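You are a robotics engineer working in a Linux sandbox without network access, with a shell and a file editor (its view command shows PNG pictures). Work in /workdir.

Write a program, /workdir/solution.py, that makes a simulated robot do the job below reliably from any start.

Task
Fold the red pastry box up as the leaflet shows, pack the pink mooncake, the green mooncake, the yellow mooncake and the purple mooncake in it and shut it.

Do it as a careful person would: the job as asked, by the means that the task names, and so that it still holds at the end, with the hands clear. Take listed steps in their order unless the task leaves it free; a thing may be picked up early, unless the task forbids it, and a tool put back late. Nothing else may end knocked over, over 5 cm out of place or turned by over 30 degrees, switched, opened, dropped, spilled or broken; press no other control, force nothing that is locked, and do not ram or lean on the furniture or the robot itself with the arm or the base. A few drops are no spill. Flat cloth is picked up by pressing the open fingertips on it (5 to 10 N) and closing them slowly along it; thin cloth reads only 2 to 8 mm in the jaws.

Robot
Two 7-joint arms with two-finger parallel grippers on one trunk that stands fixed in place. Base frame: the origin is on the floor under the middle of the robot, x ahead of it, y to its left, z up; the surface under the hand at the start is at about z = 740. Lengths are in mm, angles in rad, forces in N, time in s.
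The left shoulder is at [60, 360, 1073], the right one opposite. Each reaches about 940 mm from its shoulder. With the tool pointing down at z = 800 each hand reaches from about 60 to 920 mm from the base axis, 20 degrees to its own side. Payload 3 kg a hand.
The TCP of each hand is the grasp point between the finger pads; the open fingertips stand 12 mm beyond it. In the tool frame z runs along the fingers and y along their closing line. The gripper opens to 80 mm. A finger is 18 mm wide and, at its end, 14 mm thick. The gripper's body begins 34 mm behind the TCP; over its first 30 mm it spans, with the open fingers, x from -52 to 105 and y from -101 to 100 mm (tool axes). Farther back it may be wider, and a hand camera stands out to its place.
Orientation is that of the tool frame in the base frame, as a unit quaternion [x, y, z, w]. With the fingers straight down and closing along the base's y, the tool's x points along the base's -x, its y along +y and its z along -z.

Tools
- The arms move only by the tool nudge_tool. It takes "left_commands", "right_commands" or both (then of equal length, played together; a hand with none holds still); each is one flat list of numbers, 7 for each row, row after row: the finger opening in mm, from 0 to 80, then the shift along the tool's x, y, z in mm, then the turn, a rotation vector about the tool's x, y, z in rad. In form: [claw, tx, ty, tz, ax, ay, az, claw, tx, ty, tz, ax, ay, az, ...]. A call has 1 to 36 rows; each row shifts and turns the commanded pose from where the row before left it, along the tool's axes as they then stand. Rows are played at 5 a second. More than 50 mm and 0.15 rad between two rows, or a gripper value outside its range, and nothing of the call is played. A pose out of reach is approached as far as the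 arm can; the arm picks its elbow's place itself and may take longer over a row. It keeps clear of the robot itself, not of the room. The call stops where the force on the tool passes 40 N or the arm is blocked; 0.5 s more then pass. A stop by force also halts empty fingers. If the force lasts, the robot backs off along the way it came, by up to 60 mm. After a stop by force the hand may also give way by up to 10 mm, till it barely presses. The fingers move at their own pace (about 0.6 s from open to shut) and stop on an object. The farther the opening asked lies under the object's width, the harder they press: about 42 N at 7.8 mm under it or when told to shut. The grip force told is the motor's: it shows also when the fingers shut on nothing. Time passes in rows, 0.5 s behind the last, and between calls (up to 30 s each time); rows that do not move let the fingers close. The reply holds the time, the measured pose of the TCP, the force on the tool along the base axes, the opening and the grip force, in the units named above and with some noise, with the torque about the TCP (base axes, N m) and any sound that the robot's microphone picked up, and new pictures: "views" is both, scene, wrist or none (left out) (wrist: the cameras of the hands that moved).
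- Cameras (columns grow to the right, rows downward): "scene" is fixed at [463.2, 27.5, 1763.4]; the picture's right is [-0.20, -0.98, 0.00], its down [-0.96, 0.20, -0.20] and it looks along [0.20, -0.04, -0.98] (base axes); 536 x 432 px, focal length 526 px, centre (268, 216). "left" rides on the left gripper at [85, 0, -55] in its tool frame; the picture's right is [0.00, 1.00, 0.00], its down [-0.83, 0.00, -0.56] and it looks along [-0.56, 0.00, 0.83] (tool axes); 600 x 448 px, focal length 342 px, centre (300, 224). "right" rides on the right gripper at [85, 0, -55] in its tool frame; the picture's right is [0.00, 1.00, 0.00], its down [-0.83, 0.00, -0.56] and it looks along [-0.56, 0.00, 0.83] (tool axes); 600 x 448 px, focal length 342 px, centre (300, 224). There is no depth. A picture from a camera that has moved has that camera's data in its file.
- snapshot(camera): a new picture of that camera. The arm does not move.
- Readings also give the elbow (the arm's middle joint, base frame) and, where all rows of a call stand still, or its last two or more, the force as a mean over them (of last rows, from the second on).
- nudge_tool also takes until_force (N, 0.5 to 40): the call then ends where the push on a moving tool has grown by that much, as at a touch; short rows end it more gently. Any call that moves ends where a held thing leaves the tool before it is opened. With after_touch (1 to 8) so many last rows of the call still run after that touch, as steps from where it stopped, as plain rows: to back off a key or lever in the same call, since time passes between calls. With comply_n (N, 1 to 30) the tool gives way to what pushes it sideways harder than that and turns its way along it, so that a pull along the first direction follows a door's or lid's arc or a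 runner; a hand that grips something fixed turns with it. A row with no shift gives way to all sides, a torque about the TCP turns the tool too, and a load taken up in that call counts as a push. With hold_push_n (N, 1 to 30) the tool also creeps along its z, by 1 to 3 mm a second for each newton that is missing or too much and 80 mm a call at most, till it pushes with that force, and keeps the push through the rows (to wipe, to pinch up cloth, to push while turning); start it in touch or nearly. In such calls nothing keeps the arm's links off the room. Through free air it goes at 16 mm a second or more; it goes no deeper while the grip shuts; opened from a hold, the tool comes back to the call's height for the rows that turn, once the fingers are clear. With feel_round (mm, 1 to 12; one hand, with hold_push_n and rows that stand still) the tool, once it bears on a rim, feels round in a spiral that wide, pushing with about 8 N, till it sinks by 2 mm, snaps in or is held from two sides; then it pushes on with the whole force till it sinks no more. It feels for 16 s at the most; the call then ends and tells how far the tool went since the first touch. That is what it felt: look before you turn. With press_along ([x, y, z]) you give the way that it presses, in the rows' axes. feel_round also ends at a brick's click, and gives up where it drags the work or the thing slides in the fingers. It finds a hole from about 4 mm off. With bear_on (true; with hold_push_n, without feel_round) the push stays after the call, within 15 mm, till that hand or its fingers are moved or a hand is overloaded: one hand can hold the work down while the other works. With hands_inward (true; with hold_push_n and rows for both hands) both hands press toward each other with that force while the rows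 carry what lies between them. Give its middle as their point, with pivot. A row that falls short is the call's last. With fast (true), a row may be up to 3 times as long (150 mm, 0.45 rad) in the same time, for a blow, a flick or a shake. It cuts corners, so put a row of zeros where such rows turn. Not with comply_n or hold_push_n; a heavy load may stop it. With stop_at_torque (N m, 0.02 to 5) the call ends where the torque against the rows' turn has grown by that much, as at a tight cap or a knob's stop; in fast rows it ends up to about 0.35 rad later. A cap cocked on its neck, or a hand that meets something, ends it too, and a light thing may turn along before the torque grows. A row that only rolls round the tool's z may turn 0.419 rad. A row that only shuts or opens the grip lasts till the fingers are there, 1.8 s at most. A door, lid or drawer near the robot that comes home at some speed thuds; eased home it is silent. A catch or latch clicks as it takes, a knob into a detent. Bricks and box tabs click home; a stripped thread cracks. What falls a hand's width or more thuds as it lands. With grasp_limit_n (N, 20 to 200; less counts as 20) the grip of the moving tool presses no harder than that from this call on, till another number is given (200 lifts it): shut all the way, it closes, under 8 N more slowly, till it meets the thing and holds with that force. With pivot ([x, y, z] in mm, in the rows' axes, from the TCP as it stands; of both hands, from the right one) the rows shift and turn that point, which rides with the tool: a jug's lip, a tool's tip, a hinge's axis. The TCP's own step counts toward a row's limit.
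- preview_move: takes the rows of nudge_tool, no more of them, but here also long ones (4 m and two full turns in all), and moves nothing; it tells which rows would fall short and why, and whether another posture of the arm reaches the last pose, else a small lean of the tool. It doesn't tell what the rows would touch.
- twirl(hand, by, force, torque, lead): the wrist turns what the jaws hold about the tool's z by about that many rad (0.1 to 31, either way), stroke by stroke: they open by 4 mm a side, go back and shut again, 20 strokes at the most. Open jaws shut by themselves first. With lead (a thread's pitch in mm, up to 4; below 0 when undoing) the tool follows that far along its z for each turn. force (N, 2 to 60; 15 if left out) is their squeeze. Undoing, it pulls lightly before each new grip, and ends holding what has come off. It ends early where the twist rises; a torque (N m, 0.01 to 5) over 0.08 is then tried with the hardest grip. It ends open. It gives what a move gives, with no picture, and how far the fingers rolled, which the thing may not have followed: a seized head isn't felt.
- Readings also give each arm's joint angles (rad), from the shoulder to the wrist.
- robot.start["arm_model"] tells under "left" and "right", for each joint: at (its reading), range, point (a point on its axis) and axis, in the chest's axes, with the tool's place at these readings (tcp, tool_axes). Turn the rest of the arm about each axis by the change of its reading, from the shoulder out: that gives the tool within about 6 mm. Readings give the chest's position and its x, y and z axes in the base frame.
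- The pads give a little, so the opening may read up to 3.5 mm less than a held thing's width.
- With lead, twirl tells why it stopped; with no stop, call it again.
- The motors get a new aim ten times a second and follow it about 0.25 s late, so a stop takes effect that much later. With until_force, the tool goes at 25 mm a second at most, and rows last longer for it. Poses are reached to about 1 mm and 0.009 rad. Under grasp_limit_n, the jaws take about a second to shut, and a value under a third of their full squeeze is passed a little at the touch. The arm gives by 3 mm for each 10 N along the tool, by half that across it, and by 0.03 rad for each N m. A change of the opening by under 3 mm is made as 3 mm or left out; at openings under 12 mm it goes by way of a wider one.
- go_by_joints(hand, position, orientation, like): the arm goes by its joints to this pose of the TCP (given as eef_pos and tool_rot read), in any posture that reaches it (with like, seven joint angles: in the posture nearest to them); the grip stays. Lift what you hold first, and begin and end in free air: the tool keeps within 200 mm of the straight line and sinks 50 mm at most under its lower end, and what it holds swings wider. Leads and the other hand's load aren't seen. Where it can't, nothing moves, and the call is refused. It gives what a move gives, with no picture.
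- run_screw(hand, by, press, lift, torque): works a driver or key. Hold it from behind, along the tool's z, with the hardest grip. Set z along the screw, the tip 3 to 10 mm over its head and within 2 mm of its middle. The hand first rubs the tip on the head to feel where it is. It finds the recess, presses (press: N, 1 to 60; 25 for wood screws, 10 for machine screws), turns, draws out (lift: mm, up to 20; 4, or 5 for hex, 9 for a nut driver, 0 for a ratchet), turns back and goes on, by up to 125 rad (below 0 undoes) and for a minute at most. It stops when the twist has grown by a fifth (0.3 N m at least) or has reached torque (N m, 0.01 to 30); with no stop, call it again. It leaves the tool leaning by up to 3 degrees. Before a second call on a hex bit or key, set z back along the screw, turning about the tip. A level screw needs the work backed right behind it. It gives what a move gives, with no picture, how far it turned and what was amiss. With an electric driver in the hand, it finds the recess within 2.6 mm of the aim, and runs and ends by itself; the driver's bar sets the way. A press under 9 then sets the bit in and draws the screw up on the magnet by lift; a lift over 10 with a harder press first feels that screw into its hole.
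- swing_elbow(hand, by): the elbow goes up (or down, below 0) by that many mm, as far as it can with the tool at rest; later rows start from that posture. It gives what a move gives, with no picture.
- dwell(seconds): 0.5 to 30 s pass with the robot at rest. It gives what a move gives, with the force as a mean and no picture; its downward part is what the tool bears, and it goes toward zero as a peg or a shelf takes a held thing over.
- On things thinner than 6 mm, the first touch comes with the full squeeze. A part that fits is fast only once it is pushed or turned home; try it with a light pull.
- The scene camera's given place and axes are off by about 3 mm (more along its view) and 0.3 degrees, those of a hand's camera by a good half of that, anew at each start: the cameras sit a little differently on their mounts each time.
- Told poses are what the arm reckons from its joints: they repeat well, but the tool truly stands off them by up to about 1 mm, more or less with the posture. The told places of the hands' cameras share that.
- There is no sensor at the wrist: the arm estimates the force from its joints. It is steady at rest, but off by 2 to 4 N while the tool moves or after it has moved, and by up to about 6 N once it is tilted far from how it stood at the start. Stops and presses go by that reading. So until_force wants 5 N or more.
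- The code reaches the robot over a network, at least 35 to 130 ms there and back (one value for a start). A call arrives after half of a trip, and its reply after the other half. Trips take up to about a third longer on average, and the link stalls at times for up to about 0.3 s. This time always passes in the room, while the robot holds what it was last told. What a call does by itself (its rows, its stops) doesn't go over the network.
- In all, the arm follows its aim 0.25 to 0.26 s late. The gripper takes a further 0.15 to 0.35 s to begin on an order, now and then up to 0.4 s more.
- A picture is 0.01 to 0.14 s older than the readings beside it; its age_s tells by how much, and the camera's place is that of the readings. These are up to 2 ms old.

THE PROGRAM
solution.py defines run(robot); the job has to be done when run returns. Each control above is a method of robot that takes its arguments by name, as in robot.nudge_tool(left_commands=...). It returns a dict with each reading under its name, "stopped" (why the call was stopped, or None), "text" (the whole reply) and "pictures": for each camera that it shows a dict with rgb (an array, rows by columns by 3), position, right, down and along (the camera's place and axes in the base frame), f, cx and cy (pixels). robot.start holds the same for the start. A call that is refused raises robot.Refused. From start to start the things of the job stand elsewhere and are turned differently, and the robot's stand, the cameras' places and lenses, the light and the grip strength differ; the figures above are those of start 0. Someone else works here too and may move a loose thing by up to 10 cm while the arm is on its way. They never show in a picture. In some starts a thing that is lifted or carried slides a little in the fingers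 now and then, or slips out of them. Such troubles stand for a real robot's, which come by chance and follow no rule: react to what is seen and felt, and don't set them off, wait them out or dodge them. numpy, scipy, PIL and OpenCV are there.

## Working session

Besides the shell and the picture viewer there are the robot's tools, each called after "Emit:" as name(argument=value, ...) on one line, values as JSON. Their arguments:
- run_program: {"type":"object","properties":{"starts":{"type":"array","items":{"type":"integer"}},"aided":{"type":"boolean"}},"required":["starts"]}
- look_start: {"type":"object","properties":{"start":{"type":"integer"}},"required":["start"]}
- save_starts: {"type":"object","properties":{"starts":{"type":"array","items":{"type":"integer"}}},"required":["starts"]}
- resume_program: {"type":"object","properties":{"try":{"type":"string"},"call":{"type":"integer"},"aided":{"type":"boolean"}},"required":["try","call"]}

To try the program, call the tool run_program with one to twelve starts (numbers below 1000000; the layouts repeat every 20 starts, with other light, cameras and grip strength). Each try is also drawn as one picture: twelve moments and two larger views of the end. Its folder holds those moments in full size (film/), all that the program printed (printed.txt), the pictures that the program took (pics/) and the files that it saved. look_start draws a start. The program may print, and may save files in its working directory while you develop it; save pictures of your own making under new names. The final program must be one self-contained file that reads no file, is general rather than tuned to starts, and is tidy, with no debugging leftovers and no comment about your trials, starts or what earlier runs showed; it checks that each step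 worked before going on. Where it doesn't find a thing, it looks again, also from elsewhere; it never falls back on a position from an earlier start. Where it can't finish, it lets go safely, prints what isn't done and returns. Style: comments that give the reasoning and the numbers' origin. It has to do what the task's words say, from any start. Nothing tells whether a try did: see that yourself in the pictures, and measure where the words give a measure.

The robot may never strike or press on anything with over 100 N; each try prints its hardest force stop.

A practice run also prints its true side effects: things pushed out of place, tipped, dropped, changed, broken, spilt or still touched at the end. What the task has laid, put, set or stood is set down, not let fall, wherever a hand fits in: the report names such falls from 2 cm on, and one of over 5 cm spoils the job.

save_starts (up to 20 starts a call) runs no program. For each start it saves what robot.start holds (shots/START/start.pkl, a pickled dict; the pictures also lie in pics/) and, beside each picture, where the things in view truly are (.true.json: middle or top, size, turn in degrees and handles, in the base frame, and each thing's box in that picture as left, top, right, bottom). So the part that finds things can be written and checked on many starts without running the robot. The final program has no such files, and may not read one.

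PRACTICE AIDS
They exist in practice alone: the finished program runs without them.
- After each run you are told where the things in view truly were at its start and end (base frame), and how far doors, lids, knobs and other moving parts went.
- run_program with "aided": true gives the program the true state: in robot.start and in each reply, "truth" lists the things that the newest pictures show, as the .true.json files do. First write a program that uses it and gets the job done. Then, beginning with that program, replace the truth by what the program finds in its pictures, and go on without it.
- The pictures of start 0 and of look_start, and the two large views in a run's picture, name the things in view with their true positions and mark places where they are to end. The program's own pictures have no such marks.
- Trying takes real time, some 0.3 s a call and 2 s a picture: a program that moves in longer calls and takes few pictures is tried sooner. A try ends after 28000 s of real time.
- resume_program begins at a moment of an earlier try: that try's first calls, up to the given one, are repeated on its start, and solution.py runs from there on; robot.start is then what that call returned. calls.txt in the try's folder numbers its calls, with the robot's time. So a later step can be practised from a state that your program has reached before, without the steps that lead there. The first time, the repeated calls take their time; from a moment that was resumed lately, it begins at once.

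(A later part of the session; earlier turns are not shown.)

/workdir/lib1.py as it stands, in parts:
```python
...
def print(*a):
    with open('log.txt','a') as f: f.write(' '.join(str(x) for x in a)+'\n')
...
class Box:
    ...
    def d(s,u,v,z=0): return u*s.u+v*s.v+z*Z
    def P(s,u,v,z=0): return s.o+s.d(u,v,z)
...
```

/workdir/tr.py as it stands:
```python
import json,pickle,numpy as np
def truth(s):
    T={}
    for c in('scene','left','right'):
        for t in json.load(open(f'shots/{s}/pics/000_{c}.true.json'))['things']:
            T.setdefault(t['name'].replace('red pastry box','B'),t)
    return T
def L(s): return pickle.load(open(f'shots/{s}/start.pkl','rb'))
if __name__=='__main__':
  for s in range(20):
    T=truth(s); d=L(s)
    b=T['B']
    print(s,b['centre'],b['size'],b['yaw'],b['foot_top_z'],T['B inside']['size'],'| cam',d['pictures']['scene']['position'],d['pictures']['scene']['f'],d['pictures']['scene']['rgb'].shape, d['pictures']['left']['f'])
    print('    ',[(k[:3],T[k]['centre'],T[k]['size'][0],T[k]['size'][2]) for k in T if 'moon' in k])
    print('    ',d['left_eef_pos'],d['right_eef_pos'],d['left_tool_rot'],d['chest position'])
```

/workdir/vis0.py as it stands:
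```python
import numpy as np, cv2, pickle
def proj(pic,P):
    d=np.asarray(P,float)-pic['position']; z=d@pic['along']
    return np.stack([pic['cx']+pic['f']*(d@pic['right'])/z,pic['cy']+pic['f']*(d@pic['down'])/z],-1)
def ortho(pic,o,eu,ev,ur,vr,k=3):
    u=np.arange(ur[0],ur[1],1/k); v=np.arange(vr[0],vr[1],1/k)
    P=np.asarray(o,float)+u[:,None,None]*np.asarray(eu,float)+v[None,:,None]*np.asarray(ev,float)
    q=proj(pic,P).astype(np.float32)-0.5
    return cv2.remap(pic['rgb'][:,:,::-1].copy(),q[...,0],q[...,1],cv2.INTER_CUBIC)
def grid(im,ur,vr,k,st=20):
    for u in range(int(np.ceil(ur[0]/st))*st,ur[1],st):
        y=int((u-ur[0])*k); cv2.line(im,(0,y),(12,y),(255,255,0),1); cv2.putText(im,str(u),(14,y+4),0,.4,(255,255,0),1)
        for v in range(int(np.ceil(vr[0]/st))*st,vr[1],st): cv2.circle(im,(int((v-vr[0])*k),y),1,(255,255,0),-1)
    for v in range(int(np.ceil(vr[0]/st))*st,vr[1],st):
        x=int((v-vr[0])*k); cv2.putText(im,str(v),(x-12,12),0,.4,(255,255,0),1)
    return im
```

Emit:
run_program(starts=[16,9], aided=true)

```text
start 16: the program ran to its end; ended at 341 s after 292 calls; force stops 0; side effects: none; picture: runs/053_start16/film.png
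truly, at the start (base frame, mm): red pastry box middle [535.0, 159.0, 750.0], turned -178.0 degrees; pink mooncake middle [460.0, 391.0, 760.0], turned -120.0 degrees; red pastry box inside top [535.0, 157.0, 752.0], turned -178.0 degrees; green mooncake middle [457.0, -247.0, 760.0], turned 75.0 degrees; yellow mooncake middle [667.0, 346.0, 760.0], turned -170.0 degrees; purple mooncake middle [622.0, -283.0, 760.0], turned 28.0 degrees; red pastry box inner wall middle [530.0, 326.0, 750.0], turned to 0.0 degrees (shut 90.0, open 0.0); red pastry box wall top middle [531.0, 297.0, 750.0], turned to -0.0 degrees (shut 90.0, open 0.0); red pastry box front wall middle [532.0, 267.0, 750.0], turned to -0.0 degrees (shut 90.0, open 0.0); red pastry box left front ear middle [634.0, 269.0, 750.0], turned to -0.0 degrees (shut 90.0, open 0.0); red pastry box lid flap middle [544.0, -151.0, 750.0], turned to 0.0 degrees (shut 90.0, open 0.0); red pastry box right front ear middle [429.0, 263.0, 750.0], turned to -0.0 degrees (shut 90.0, open 0.0); red pastry box lid middle [541.0, -52.0, 750.0], turned to 0.0 degrees (shut 90.0, open 0.0); red pastry box left lid wing middle [634.0, -53.0, 750.0], turned to 0.0 degrees (shut 90.0, open 0.0); red pastry box right lid wing middle [449.0, -59.0, 750.0], turned to 0.0 degrees (shut 90.0, open 0.0); red pastry box back wall middle [538.0, 51.0, 750.0], turned to -0.0 degrees (shut 90.0, open 0.0)
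truly, at the end (base frame, mm): red pastry box middle [535.0, 159.0, 750.0], turned -178.0 degrees; pink mooncake middle [459.0, 391.0, 760.0], turned -122.0 degrees; red pastry box inside top [535.0, 157.0, 752.0], turned -178.0 degrees; green mooncake middle [457.0, -247.0, 760.0], turned 75.0 degrees; yellow mooncake middle [667.0, 346.0, 760.0], turned -170.0 degrees; purple mooncake middle [622.0, -283.0, 760.0], turned 28.0 degrees; red pastry box inner wall middle [530.0, 326.0, 750.0], turned to 0.0 degrees (shut 90.0, open 0.0); red pastry box wall top middle [531.0, 297.0, 750.0], turned to 0.0 degrees (shut 90.0, open 0.0); red pastry box right front ear middle [429.0, 263.0, 750.0], turned to 0.0 degrees (shut 90.0, open 0.0); red pastry box front wall middle [532.0, 267.0, 750.0], turned to 0.0 degrees (shut 90.0, open 0.0); red pastry box left front ear middle [634.0, 269.0, 750.0], turned to 0.0 degrees (shut 90.0, open 0.0); red pastry box right side middle [432.0, 156.0, 750.0], turned to 0.0 degrees (shut 90.0, open 0.0); red pastry box left side middle [638.0, 162.0, 750.0], turned to 0.0 degrees (shut 90.0, open 0.0); red pastry box lid flap middle [544.0, -151.0, 750.0], turned to 0.0 degrees (shut 90.0, open 0.0); red pastry box lid middle [541.0, -52.0, 750.0], turned to -0.0 degrees (shut 90.0, open 0.0); maple pastry board middle [538.0, 65.0, 744.0], turned -88.0 degrees
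truly, parts that move: red pastry box inner wall turns from 90 (shut) to 0 (open) degrees: 0 at the start, 0 to 0 on the way, 0 at the end; red pastry box wall top turns from 90 (shut) to 0 (open) degrees: -0 at the start, -0 to -0 on the way, 0 at the end; red pastry box front wall turns from 90 (shut) to 0 (open) degrees: -0 at the start, -0 to -0 on the way, 0 at the end; red pastry box left front ear turns from 90 (shut) to 0 (open) degrees: -0 at the start, -0 to -0 on the way, 0 at the end; red pastry box lid flap turns from 90 (shut) to 0 (open) degrees: 0 at the start, 0 to 0 on the way, 0 at the end; red pastry box right front ear turns from 90 (shut) to 0 (open) degrees: -0 at the start, -0 to -0 on the way, 0 at the end; red pastry box lid turns from 90 (shut) to 0 (open) degrees: 0 at the start, 0 to 0 on the way, -0 at the end; red pastry box left lid wing turns from 90 (shut) to 0 (open) degrees: 0 at the start, 0 to 0 on the way, 0 at the end

start 9: the program ran to its end; ended at 341 s after 292 calls; force stops 0; side effects: none; picture: runs/053_start9/film.png
truly, at the start (base frame, mm): red pastry box middle [562.0, 203.0, 750.0], turned -179.0 degrees; pink mooncake middle [457.0, 459.0, 760.0], turned 132.0 degrees; red pastry box inside top [562.0, 201.0, 752.0], turned -179.0 degrees; green mooncake middle [543.0, -248.0, 760.0], turned -122.0 degrees; yellow mooncake middle [664.0, 446.0, 760.0], turned -27.0 degrees; purple mooncake middle [618.0, -170.0, 760.0], turned -161.0 degrees; red pastry box right lid wing middle [471.0, -12.0, 750.0], turned to 0.0 degrees (shut 90.0, open 0.0); red pastry box lid middle [564.0, -8.0, 750.0], turned to 0.0 degrees (shut 90.0, open 0.0); red pastry box lid flap middle [565.0, -106.0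, 750.0], turned to 0.0 degrees (shut 90.0, open 0.0); red pastry box right back ear middle [460.0, 95.0, 750.0], turned to 0.0 degrees (shut 90.0, open 0.0); red pastry box right front ear middle [458.0, 310.0, 750.0], turned to -0.0 degrees (shut 90.0, open 0.0); red pastry box back wall middle [563.0, 95.0, 750.0], turned to -0.0 degrees (shut 90.0, open 0.0); red pastry box left lid wing middle [656.0, -11.0, 750.0], turned to 0.0 degrees (shut 90.0, open 0.0); maple pastry board middle [563.0, 109.0, 744.0], turned -89.0 degrees; red pastry box wall top middle [560.0, 341.0, 750.0], turned to -0.0 degrees (shut 90.0, open 0.0); red pastry box right side middle [459.0, 202.0, 750.0], turned to -0.0 degrees (shut 90.0, open 0.0)
truly, at the end (base frame, mm): red pastry box middle [562.0, 203.0, 750.0], turned -179.0 degrees; pink mooncake middle [457.0, 460.0, 760.0], turned 132.0 degrees; red pastry box inside top [562.0, 201.0, 752.0], turned -179.0 degrees; green mooncake middle [543.0, -248.0, 760.0], turned -122.0 degrees; yellow mooncake middle [664.0, 446.0, 760.0], turned -27.0 degrees; purple mooncake middle [618.0, -170.0, 760.0], turned -161.0 degrees; red pastry box inner wall middle [560.0, 371.0, 750.0], turned to 0.0 degrees (shut 90.0, open 0.0); red pastry box right front ear middle [458.0, 310.0, 750.0], turned to 0.0 degrees (shut 90.0, open 0.0); red pastry box wall top middle [560.0, 341.0, 750.0], turned to 0.0 degrees (shut 90.0, open 0.0); red pastry box front wall middle [561.0, 311.0, 750.0], turned to 0.0 degrees (shut 90.0, open 0.0); red pastry box left front ear middle [664.0, 312.0, 750.0], turned to 0.0 degrees (shut 90.0, open 0.0); red pastry box right side middle [459.0, 202.0, 750.0], turned to 0.0 degrees (shut 90.0, open 0.0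); red pastry box right lid wing middle [471.0, -12.0, 750.0], turned to 0.0 degrees (shut 90.0, open 0.0); red pastry box lid middle [564.0, -8.0, 750.0], turned to 0.0 degrees (shut 90.0, open 0.0); red pastry box lid flap middle [565.0, -106.0, 750.0], turned to 0.0 degrees (shut 90.0, open 0.0); red pastry box right back ear middle [460.0, 95.0, 750.0], turned to 0.0 degrees (shut 90.0, open 0.0)
truly, parts that move: red pastry box right lid wing turns from 90 (shut) to 0 (open) degrees: 0 at the start, 0 to 0 on the way, 0 at the end; red pastry box lid turns from 90 (shut) to 0 (open) degrees: 0 at the start, 0 to 0 on the way, 0 at the end; red pastry box lid flap turns from 90 (shut) to 0 (open) degrees: 0 at the start, 0 to 0 on the way, 0 at the end; red pastry box right back ear turns from 90 (shut) to 0 (open) degrees: 0 at the start, 0 to 0 on the way, 0 at the end; red pastry box right front ear turns from 90 (shut) to 0 (open) degrees: -0 at the start, -0 to -0 on the way, 0 at the end; red pastry box back wall turns from 90 (shut) to 0 (open) degrees: -0 at the start, -0 to -0 on the way, -0 at the end; red pastry box left lid wing turns from 90 (shut) to 0 (open) degrees: 0 at the start, 0 to 0 on the way, 0 at the end; red pastry box wall top turns from 90 (shut) to 0 (open) degrees: -0 at the start, -0 to -0 on the way, 0 at the end
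```

```bash
cd /workdir; ./lg 2 | tail -60
```

```text
/workdir/runs/053_start16/
     scene | box=535,159,750,-178,t0
50 56 [46] 46.0 46.0 46.0 46.0 46.0 46.0 46.0 46.0 46.0 46.0 46.0 46.0 46.0 46.0
50 49.5 [46] 46.0 46.0 46.0 46.0 46.0 46.0 46.0 46.0 46.0 46.0 46.0 46.0 46.0 46.0
50 62 [46] 46.0 46.0 46.0 46.0 46.0 46.0 46.0 46.0 46.0 46.0 46.0 46.0 46.0 46.0
50 56 [46, 46, 46, 46] 46.0 46.0 46.0 46.0 46.0 46.0 46.0 46.0 46.0 46.0 46.0 46.0 46.0 46.0
50 52 [46] 46.0 46.0 46.0 46.0 46.0 46.0 46.0 46.0 46.0 46.0 46.0 46.0 46.0 46.0
11 56 [46] 46.3/1 44.5/5 45.9/2 46.2/1 46.4/1 46.5/0 46.5/0 46.5/0 46.5/0 46.5/0 46.5/0 46.5/0 46.5/0 45.8/1
11 49.5 [46] 46.0/2 46.3/1 46.4/1 46.4/0 46.4/0 46.4/0 46.4/0 46.4/0 46.4/0 46.4/0 46.4/0 46.4/0 46.4/0 46.4/0
11 62 [46] 46.4/0 46.4/0 46.4/0 46.4/0 46.4/0 46.4/0 46.4/0 46.4/0 46.4/0 46.4/0 46.4/0 46.4/0 46.4/0 46.4/0
11 56 [46, 46, 46, 46] 46.4/0 46.4/0 46.4/0 46.4/0 46.4/0 46.4/0 46.4/0 46.4/0 46.4/0 46.4/0 46.4/0 46.4/0 46.4/0 46.4/0
11 52 [46] 46.4/0 46.4/0 46.4/0 46.4/0 46.4/0 46.4/0 46.4/0 46.4/0 46.4/0 46.4/0 46.4/0 46.4/0 46.4/0 46.4/0
/workdir/runs/053_start9/
     scene | box=562,203,750,-179,t0
50 56 [46] 46.0 46.0 46.0 46.0 46.0 46.0 46.0 46.0 46.0 46.0 46.0 46.0 46.0 46.0
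50 49.5 [46] 46.0 46.0 46.0 46.0 46.0 46.0 46.0 46.0 46.0 46.0 46.0 46.0 46.0 46.0
50 62 [46] 46.0 46.0 46.0 46.0 46.0 46.0 46.0 46.0 46.0 46.0 46.0 46.0 46.0 46.0
50 56 [46, 46, 46, 46] 46.0 46.0 46.0 46.0 46.0 46.0 46.0 46.0 46.0 46.0 46.0 46.0 46.0 46.0
50 52 [46] 46.0 46.0 46.0 46.0 46.0 46.0 46.0 46.0 46.0 46.0 46.0 46.0 46.0 46.0
11 56 [46] 46.0/0 46.0/0 46.0/0 46.0/0 46.0/0 46.0/0 46.0/0 46.0/0 46.0/0 46.0/0 46.0/0 46.0/0 46.0/0 46.0/0
11 49.5 [46] 46.0/0 46.0/0 46.0/0 46.0/0 46.0/0 46.0/0 46.0/0 46.0/0 46.0/0 46.0/0 46.0/0 46.0/0 46.0/0 46.0/0
11 62 [46] 46.0/0 46.0/0 46.0/0 46.0/0 46.0/0 46.0/0 46.0/0 46.0/0 46.0/0 46.0/0 46.0/0 46.0/0 46.0/0 46.0/0
11 56 [46, 46, 46, 46] 46.0/0 46.0/0 46.0/0 46.0/0 46.0/0 46.0/0 46.0/0 46.0/0 46.0/0 46.0/0 46.0/0 46.0/0 46.0/0 46.0/0
11 52 [46] 46.0/0 46.0/0 46.0/0 46.0/0 46.0/0 46.0/0 46.0/0 46.0/0 46.0/0 46.0/0 46.0/0 46.0/0 46.0/0 46.0/0
```

```bash
cd /workdir && cat > outl.py <<'E'
from tr import *
from vis0 import *
from lib1 import Box
np.set_printoptions(precision=2,suppress=True,linewidth=200)
k=3; acc=[];
def pose(T):
    t=T['B']; a=np.radians(t['yaw']); A=[(0,0)];B=[t['centre'][:2]]
    for n,q in (('B front wall',(0,-81.5)),('B back wall',(0,81.5)),('B right side',(76.5,0)),('B left side',(-76.5,0)),('B lid',(0,134.7)),('B lid flap',(0,287.6)),('B inner wall',(0,-141.3))):
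        if n in T: A.append(q);B.append(T[n]['pivot'][:2])
    A=np.array(A)@[1,1j];B=np.array(B)@[1,1j]
    r=((B-B.mean())*np.conj(A-A.mean())).sum()+3000*np.exp(1j*a); r/=abs(r); o=B.mean()-r*A.mean()
    return o.real,o.imag,np.degrees(np.angle(r))
if __name__=='__main__':
  for s in range(20):
    T=truth(s); d=L(s); x,y,a=pose(T); b=Box((x,y),a)
    print(s,np.array(d['left_eef_pos']),np.array(d['right_eef_pos']),np.array(d['left_tool_rot']),np.array(d['right_tool_rot']))
    for c in ('left','right'):
        p=d['pictures'][c]; p={k:(np.array(v) if k!='rgb' else v) for k,v in p.items()}
        im=ortho(p,b.P(0,0,3),b.u,b.v,(-150,150),(-215,350),k).astype(np.float32)
        r=(im[...,2]-im[...,1])/(im[...,2]+im[...,1]+1); ok=im.sum(2)>60
        m=np.where(ok,np.clip((r-.15)/.4,0,1),np.nan)
        acc+= [m,m[::-1]]
  M=np.nanmedian(np.array(acc),0); M=np.nan_to_num(M)
  im=cv2.cvtColor((M*200).astype(np.uint8),cv2.COLOR_GRAY2BGR)
  cs,_=cv2.findContours((M>.5).astype(np.uint8),cv2.RETR_LIST,cv2.CHAIN_APPROX_NONE)
  for c in cs:
    if len(c)<60: continue
    q=cv2.approxPolyDP(c,2.0,True)[:,0]; print([(round(y/k-150,1),round(x/k-215,1)) for x,y in q if y/k-150>-30])
  cv2.imwrite('v/b.png',grid(im,(-150,150),(-215,350),k))
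E
python3 outl.py 2>&1 | grep -v -i warn
```

```text
0 [ 596.8  273.8 1019. ] [ 606.7 -216.4 1018.6] [0. 1. 0. 0.] [0. 1. 0. 0.]
1 [ 573.1  302.2 1040.2] [ 555.  -118.7 1065. ] [ 0.  1.  0. -0.] [0. 1. 0. 0.]
2 [ 617.7  281.6 1043.8] [ 550.4 -206.4 1045.8] [ 0.  1. -0.  0.] [0. 1. 0. 0.]
3 [ 476.2  311.8 1086.5] [ 518.  -169.4 1032. ] [0. 1. 0. 0.] [-0.  1.  0.  0.]
4 [ 558.7  248.4 1063.4] [ 603.4 -307.7 1041. ] [0. 1. 0. 0.] [-0.  1.  0.  0.]
5 [ 550.2  272.  1036.9] [ 517.9 -263.2 1033. ] [0. 1. 0. 0.] [-0.  1.  0.  0.]
6 [ 529.2  217.3 1010.8] [ 536.6 -262.1 1036.7] [0. 1. 0. 0.] [0. 1. 0. 0.]
7 [491.7 235.  993.4] [ 505.7 -177.3 1025.5] [0. 1. 0. 0.] [0. 1. 0. 0.]
8 [447.  299.7 988.4] [483.2 -44.2 985.7] [0. 1. 0. 0.] [0. 1. 0. 0.]
9 [ 415.5  340.7 1065.7] [ 483.7  -34.4 1043.2] [ 0.  1.  0. -0.] [-0.  1.  0.  0.]
10 [ 392.8  415.4 1029.3] [ 409.1  -38.7 1084.6] [-0.  1.  0.  0.] [0. 1. 0. 0.]
11 [ 557.7  389.8 1062.9] [ 551.9  -95.4 1004.3] [0. 1. 0. 0.] [0. 1. 0. 0.]
12 [532.7 405.8 987.4] [ 482.5  -58.2 1041.8] [0. 1. 0. 0.] [0. 1. 0. 0.]
13 [ 480.1  275.5 1091.8] [ 644.8 -167.8 1068.8] [0. 1. 0. 0.] [0. 1. 0. 0.]
14 [ 466.1  262.  1037.1] [ 652.9 -210.6 1034.6] [0. 1. 0. 0.] [0. 1. 0. 0.]
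15 [ 607.9  196.1 1073.8] [ 544.4 -242.1 1065.4] [0. 1. 0. 0.] [0. 1. 0. 0.]
16 [ 541.8  393.4 1036.9] [ 548.  -117.8 1082.9] [0. 1. 0. 0.] [0. 1. 0. 0.]
17 [ 625.2  225.4 1068.2] [ 564.  -268.2 1022.2] [0. 1. 0. 0.] [ 0.  1. -0.  0.]
18 [ 464.3  278.2 1018.2] [ 644.8 -231.6 1081. ] [0. 1. 0. 0.] [-0.  1.  0.  0.]
19 [ 441.5  278.  1071.3] [ 669.  -147.4 1051.8] [0. 1. 0. 0.] [0. 1. 0. 0.]
[(np.float64(24.3), np.float64(-75.7)), (np.float64(27.3), np.float64(-72.3)), (np.float64(55.3), np.float64(-72.3)), (np.float64(58.3), np.float64(-73.0)), (np.float64(60.0), np.float64(-75.0)), (np.float64(59.0), np.float64(-77.0)), (np.float64(58.7), np.float64(-76.0)), (np.float64(57.7), np.float64(-78.0)), (np.float64(38.7), np.float64(-78.7)), (np.float64(26.7), np.float64(-78.3))]
[(np.float64(-27.7), np.float64(-72.3)), (np.float64(-24.7), np.float64(-75.3)), (np.float64(-25.0), np.float64(-77.0)), (np.float64(-27.0), np.float64(-78.3))]
[(np.float64(-23.7), np.float64(-191.7)), (np.float64(23.3), np.float64(-191.7)), (np.float64(29.7), np.float64(-194.7)), (np.float64(53.3), np.float64(-194.7)), (np.float64(61.7), np.float64(-191.3)), (np.float64(69.0), np.float64(-190.7)), (np.float64(70.7), np.float64(-189.7)), (np.float64(74.0), np.float64(-136.3)), (np.float64(77.0), np.float64(-135.0)), (np.float64(83.3), np.float64(-137.3)), (np.float64(112.3), np.float64(-137.7)), (np.float64(116.7), np.float64(-136.7)), (np.float64(120.7), np.float64(-132.3)), (np.float64(127.3), np.float64(-118.7)), (np.float64(127.3), np.float64(-81.3)), (np.float64(129.3), np.float64(-77.3)), (np.float64(129.7), np.float64(73.3)), (np.float64(127.0), np.float64(85.0)), (np.float64(127.0), np.float64(117.3)), (np.float64(119.7), np.float64(132.3)), (np.float64(115.7), np.float64(137.0)), (np.float64(103.7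), np.float64(138.0)), (np.float64(82.3), np.float64(137.7)), (np.float64(77.3), np.float64(132.3)), (np.float64(74.7), np.float64(134.0)), (np.float64(72.7), np.float64(138.0)), (np.float64(73.7), np.float64(141.3)), (np.float64(84.3), np.float64(146.0)), (np.float64(95.0), np.float64(156.0)), (np.float64(106.7), np.float64(172.7)), (np.float64(116.0), np.float64(191.3)), (np.float64(116.7), np.float64(261.3)), (np.float64(113.3), np.float64(264.7)), (np.float64(78.7), np.float64(278.0)), (np.float64(72.7), np.float64(282.3)), (np.float64(72.3), np.float64(286.3)), (np.float64(66.0), np.float64(290.7)), (np.float64(56.3), np.float64(329.3)), (np.float64(54.0), np.float64(331.7))]
```

View /workdir/v/b.png

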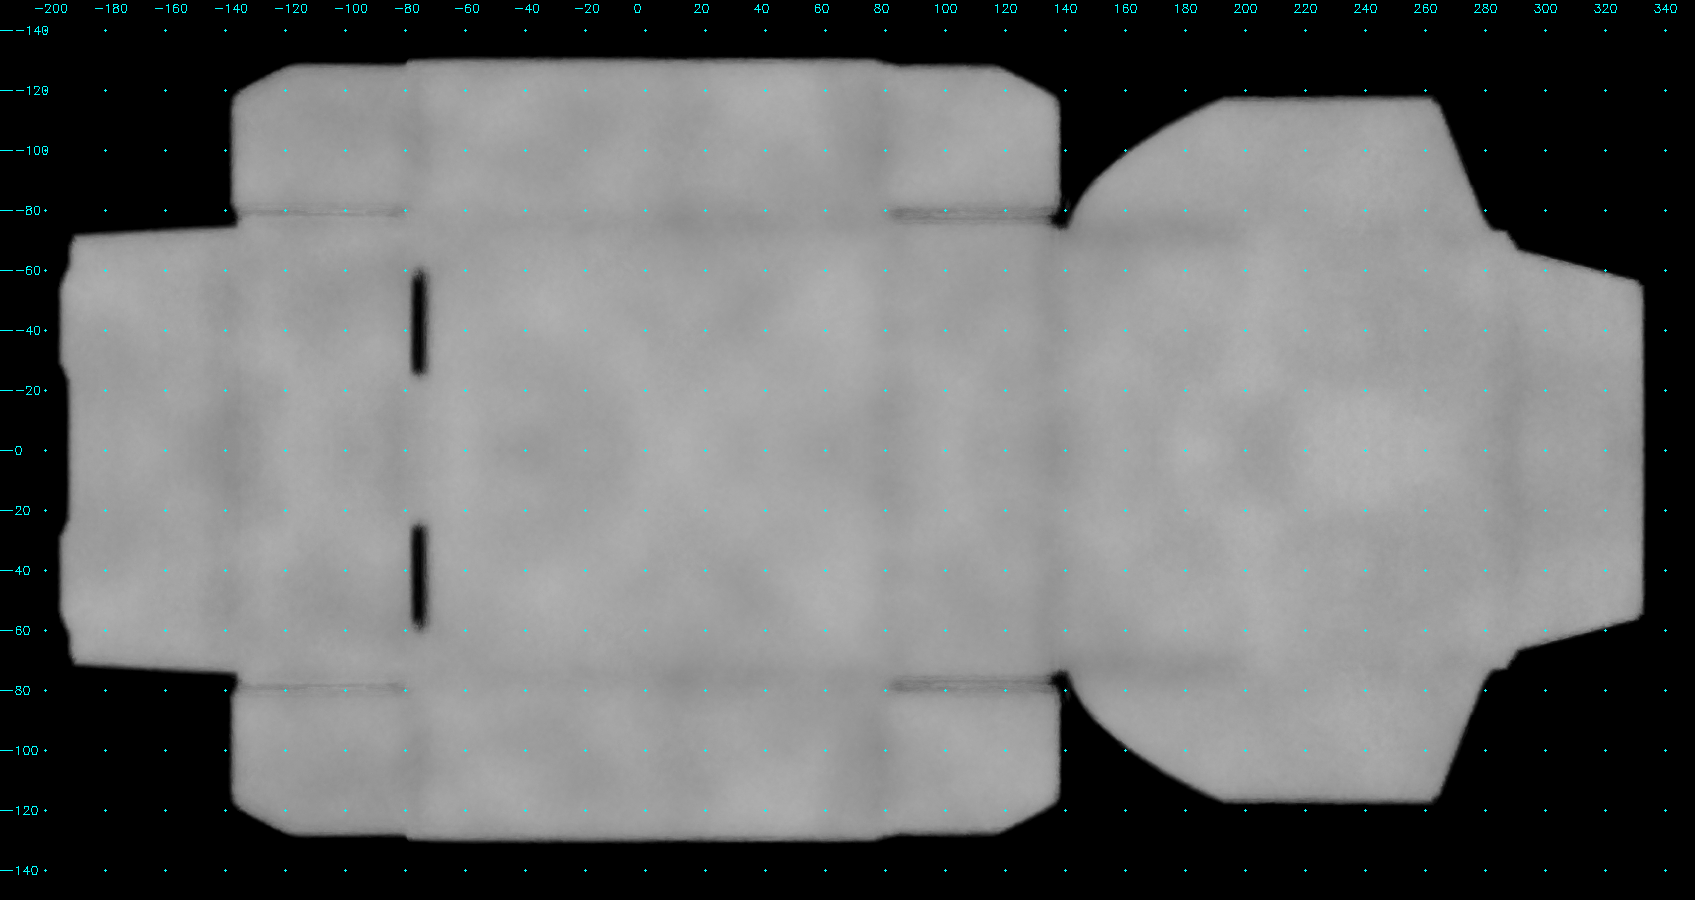

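```bash
cd /workdir; ls; cat lib1.py; cat lib2.py
```

```text
__pycache__
job.py
lastpics.py
lay.py
lg
lib0.py
lib1.py
lib2.py
mont.py
mp.py
outl.py
pics
runs
shots
solution.py
start0
tr.py
v
vis0.py
import numpy as np, cv2, time, pickle, os
from scipy.spatial.transform import Rotation as Rot
np.set_printoptions(precision=1,suppress=True,linewidth=200)
rad=np.radians
def print(*a):
    with open('log.txt','a') as f: f.write(' '.join(str(x) for x in a)+'\n')
H=('left','right'); Z=np.array([0,0,1.])
def unit(v):
    v=np.asarray(v,float); return v/np.linalg.norm(v)
def frame(z,x):
    z=unit(z); x=np.asarray(x,float); x=unit(x-z*(x@z)); return np.column_stack([x,np.cross(z,x),z])
def rv(v): return Rot.from_rotvec(np.asarray(v,float)).as_matrix()
def rlog(R): return Rot.from_matrix(R).as_rotvec()
SH={'inner wall':'IW','wall top':'WT','front wall':'FW','left lid wing':'lW','right lid wing':'rW','right front ear':'rFE','left front ear':'lFE','right back ear':'rBE','left back ear':'lBE','lid flap':'FL','lid':'LID','back wall':'BW','right side':'rS','left side':'lS'}
def ii(x): return ','.join('%.0f'%(round(a)+0) for a in x)
class Rig:
    def __init__(s,robot):
        s.r=robot; s.p={};s.R={};s.mp={};s.mR={}; s.read(robot.start); s.sync(robot.start); s.T={}; s.note(robot.start)
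        s.w={h:round(robot.start[h+'_width']) for h in H}
    def sync(s,rep,hands=H):
        if not hasattr(s,'p'): s.p={};s.R={}
        s.last=rep
        for h in hands:
            s.p[h]=np.array(rep[h+'_eef_pos'],float); s.R[h]=Rot.from_quat(rep[h+'_tool_rot']).as_matrix()
    def read(s,rep):
        s.last=rep
        for h in H:
            s.mp[h]=np.array(rep[h+'_eef_pos'],float); s.mR[h]=Rot.from_quat(rep[h+'_tool_rot']).as_matrix()
    def press(s,h,n,rows=4,**kw):
        rep=s.r.nudge_tool(**{h+'_commands':[s.w[h],0,0,0,0,0,0]*rows},hold_push_n=n,bear_on=True,press_along=list(s.R[h].T@-Z),**kw)
        s.read(rep); s.note(rep); print('press',s.mp[h]-s.p[h],rep[h+'_wrist_force'],rep['stopped'],'|',s.state()); s.sync(rep,[h])
    def note(s,rep):
        s.now={}
        for t in rep.get('truth') or []:
            n=t['name'].replace('red pastry box','').strip(); n=SH.get(n,n or 'box'); s.T[n]=t; s.now[n]=t
    def state(s,full=False):
        b=s.now.get('box'); o=[]; old=s.__dict__.setdefault('old',{})
        for k in SH.values():
            if k in s.now and (abs(s.now[k]['now']-old.get(k,0))>1.4 or full and abs(s.now[k]['now'])>1): old[k]=s.now[k]['now']; o.append(f"{k}={old[k]:.0f}")
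        if b:
            q=np.array([*b['centre'],b['yaw'],b['tilt']])
            if full or abs(q-old.get('box',0)).max()>1: old['box']=q; o.append('box=%.0f,%.0f,%.0f,%.0f,t%.0f'%tuple(q))
        return ' '.join(o)
    def snap(s,c='scene',tag=''):
        rep=s.r.snapshot(camera=c); s.note(rep); o=s.state(bool(tag)); o and print('   ',tag,c,'|',o); return rep['pictures'][c]
    def play(s,paths,step=40,turn=.13,tag='',**kw):
        """paths: hand -> list of (p,R,w); equal lengths"""
        rows={h:[] for h in paths}; p=dict(s.p); R=dict(s.R)
        for k in range(len(next(iter(paths.values())))):
            n=1
            for h in paths:
                q,Q,w=paths[h][k]
                n=max(n,int(np.ceil(np.linalg.norm(q-p[h])/step-1e-6)),int(np.ceil(np.linalg.norm(rlog(R[h].T@Q))/turn)))
            for h in paths:
                q,Q,w=paths[h][k]; d=rlog(R[h].T@Q)/n; dp=(q-p[h])/n
                for i in range(n):
                    rows[h].append([w,*(R[h].T@dp),*d]); R[h]=R[h]@rv(d)
                p[h]=np.array(q,float); s.w[h]=w
        N=len(rows[h])
        for i in range(0,N,36):
            rep=s.r.nudge_tool(**{h+'_commands':[float(x) for r in rows[h][i:i+36] for x in r] for h in rows},**kw)
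            s.read(rep); s.note(rep)
            if rep['stopped']: break
        short=[k for k in rep if 'short' in k or 'note' in k]
        if short: print('SHORT',{k:rep[k] for k in short})
        if rep['stopped']: s.sync(rep)
        elif short or 'hold_push_n' in kw: s.sync(rep,list(paths))
        else: s.p.update({h:p[h] for h in paths}); s.R.update({h:R[h] for h in paths})
        o=f"{tag} t={rep['t']:.0f}"
        for h in paths:
            e=np.linalg.norm(rlog(s.mR[h].T@R[h]))
            o+=f" {h[0]} e{ii(s.mp[h]-p[h])}"+(f" r{e:.2f}" if e>.02 else '')+f" F{ii(rep[h+'_wrist_force'])}"+(f" M{np.round(rep[h+'_moment'],2).tolist()}" if getattr(s,'M',0) else '')
            if 0<paths[h][-1][2]<80: o+=f" w{rep[h+'_width']},{rep[h+'_grasp_force']}"
        for h in H:
            if h not in paths and getattr(s,'other',0) and np.linalg.norm(rep[h+'_wrist_force'])>5: o+=f" ({h[0]} d{s.mp[h]-s.p[h]} F{np.array(rep[h+'_wrist_force'])})"
        if rep['stopped']: o+=' STOP '+str(rep['stopped'])[:110]
        for k in rep:
            if 'sound' in k or 'heard' in k: o+=f' {k}={rep[k]}'
        if tag or rep['stopped']: print(o,'|',s.state())
        if rep['stopped'] and 'until_force' not in kw and not getattr(s,'goon',0): s.snap('scene'); [s.snap(h) for h in paths]; raise SystemExit
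        return rep
    def go(s,h,*pts,**kw): return s.play({h:list(pts)},**kw)
class Box:
    def __init__(s,c,yaw):
        s.o=np.array([c[0],c[1],749.]); a=rad(yaw)
        s.v=np.array([-np.sin(a),np.cos(a),0]); s.u=np.array([np.cos(a),np.sin(a),0])
        if s.u[0]<0: s.u=-s.u
        s.L='left' if s.v[1]>0 else 'right'; s.F='right' if s.L=='left' else 'left'
    def d(s,u,v,z=0): return u*s.u+v*s.v+z*Z
    def P(s,u,v,z=0): return s.o+s.d(u,v,z)
    def R(s,cam,lean=(0,0)):
        """cam: direction (u,v) of tool x; lean: degrees the hand leans toward (u,v)"""
        l=s.d(*lean); return rv(np.cross(Z,l)*np.pi/180)@frame(-Z,s.d(*cam))
    def pose(s,pt,R,w=0,at=(0,0,12)): return (s.P(*pt)-R@np.array(at,float),R,w)
def s1pose(b,h0,inw,cam,sp,beta,w,sink,zc=3,sq=0):
    """inner finger's outer corner at sp inside the hinge point h0"""
    inw=np.array(inw,float)
    R=b.R(cam,inw*beta); sg=np.sign(R[:,1]@b.d(*inw))
    q=np.array(h0)+inw*sp
    return b.pose((q[0],q[1],zc-sink),R,w-sq,at=(0,sg*(w/2+13.5),12))
from lib1 import *
from lib1 import print
SHO={'left':np.array([60,360,0.]),'right':np.array([60,-360,0.])}
def tbox(g):
    t=g.T['box']; a=rad(t['yaw']); c=np.array(t['centre'][:2],float)
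    A=[(0,0)];B=[c]
    for k,q in (('FW',(0,-81.5)),('BW',(0,81.5)),('rS',(76.5,0)),('lS',(-76.5,0))):
        if k in g.now: A.append(q); B.append(g.now[k]['pivot'][:2])
    A=np.array(A)@[1,1j];B=np.array(B)@[1,1j]
    r=((B-B.mean())*np.conj(A-A.mean())).sum()+8000*np.exp(1j*a); r/=abs(r)
    o=B.mean()-r*A.mean()
    return Box([o.real,o.imag],np.degrees(np.angle(r)))
def wall(g,b,side):
    # truth's name of the side wall at u*side>0
    a=rad(g.T['box']['yaw']); return 'r' if side*np.cos(a)>0 else 'l'
def hold(g,h,pose,n=28,against=np.zeros(3),tag='hold'):
    p,R,w=pose
    g.go(h,(p+Z*5,R,w),step=15,tag='over')
    F0=np.array(g.last[h+'_wrist_force'])
    back=unit((SHO[h]-p)*[1,1,0])
    g.go(h,(p+(back*.3-Z)*n/2.6*.6,R,w),step=4,tag=tag)
    F=np.array(g.last[h+'_wrist_force'])
    g.go(h,(g.p[h]+(F-(Z*n-against))/2.6,R,w),tag=tag)
def release(g,h,up=60):
    g.go(h,(g.mp[h]+Z*2,g.R[h],g.w[h]),(g.mp[h]+Z*up,g.R[h],g.w[h]),step=15,tag='release')
    if np.linalg.norm(g.mp[h]-g.p[h])>2: g.sync(g.last,[h])
def pusher(b,h0,inw,cam,w=0):
    """poses by the lower edge of the finger's outer face, s inside the hinge and z over the board"""
    inw=np.array(inw,float)
    def P(s,z,lean=0,w=w):
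        R=b.R(cam,-inw*lean); q=np.array(h0)+inw*s
        return b.pose((q[0],q[1],z),R,w,at=(0,(w/2+13.5)*np.sign(R[:,1]@b.d(*inw)),12))
    return P
def prise(g,h,P,L,top=60,pre=7):
    g.go(h,P(-L-6,8),step=20,tag='over')
    g.go(h,P(-L-6,-.3),P(-L+pre,-.3),step=2.5,tag='edge')
    for a0 in range(0,top,30):
        g.go(h,*[P(-L*np.cos(rad(x))+pre*(1-x/140),L*np.sin(rad(x))) for x in np.arange(a0+3,min(a0+30,top)+1,3)],tag=f'a{a0+30}')
def arc(L,a,dz=12):
    # fingertip for flap angle a
    a=rad(a)
    if a<=np.pi/2: return -L*np.cos(a)-1.5*np.sin(a)-dz*.32+2*np.cos(a), 1.5+L*np.sin(a)-dz
    r=L-dz
    return -r*np.cos(a)-1.5*np.sin(a)-dz*.32*max(0,1-(a-np.pi/2)/.32), 1.5+r*np.sin(a)-1.5*np.cos(a)
```

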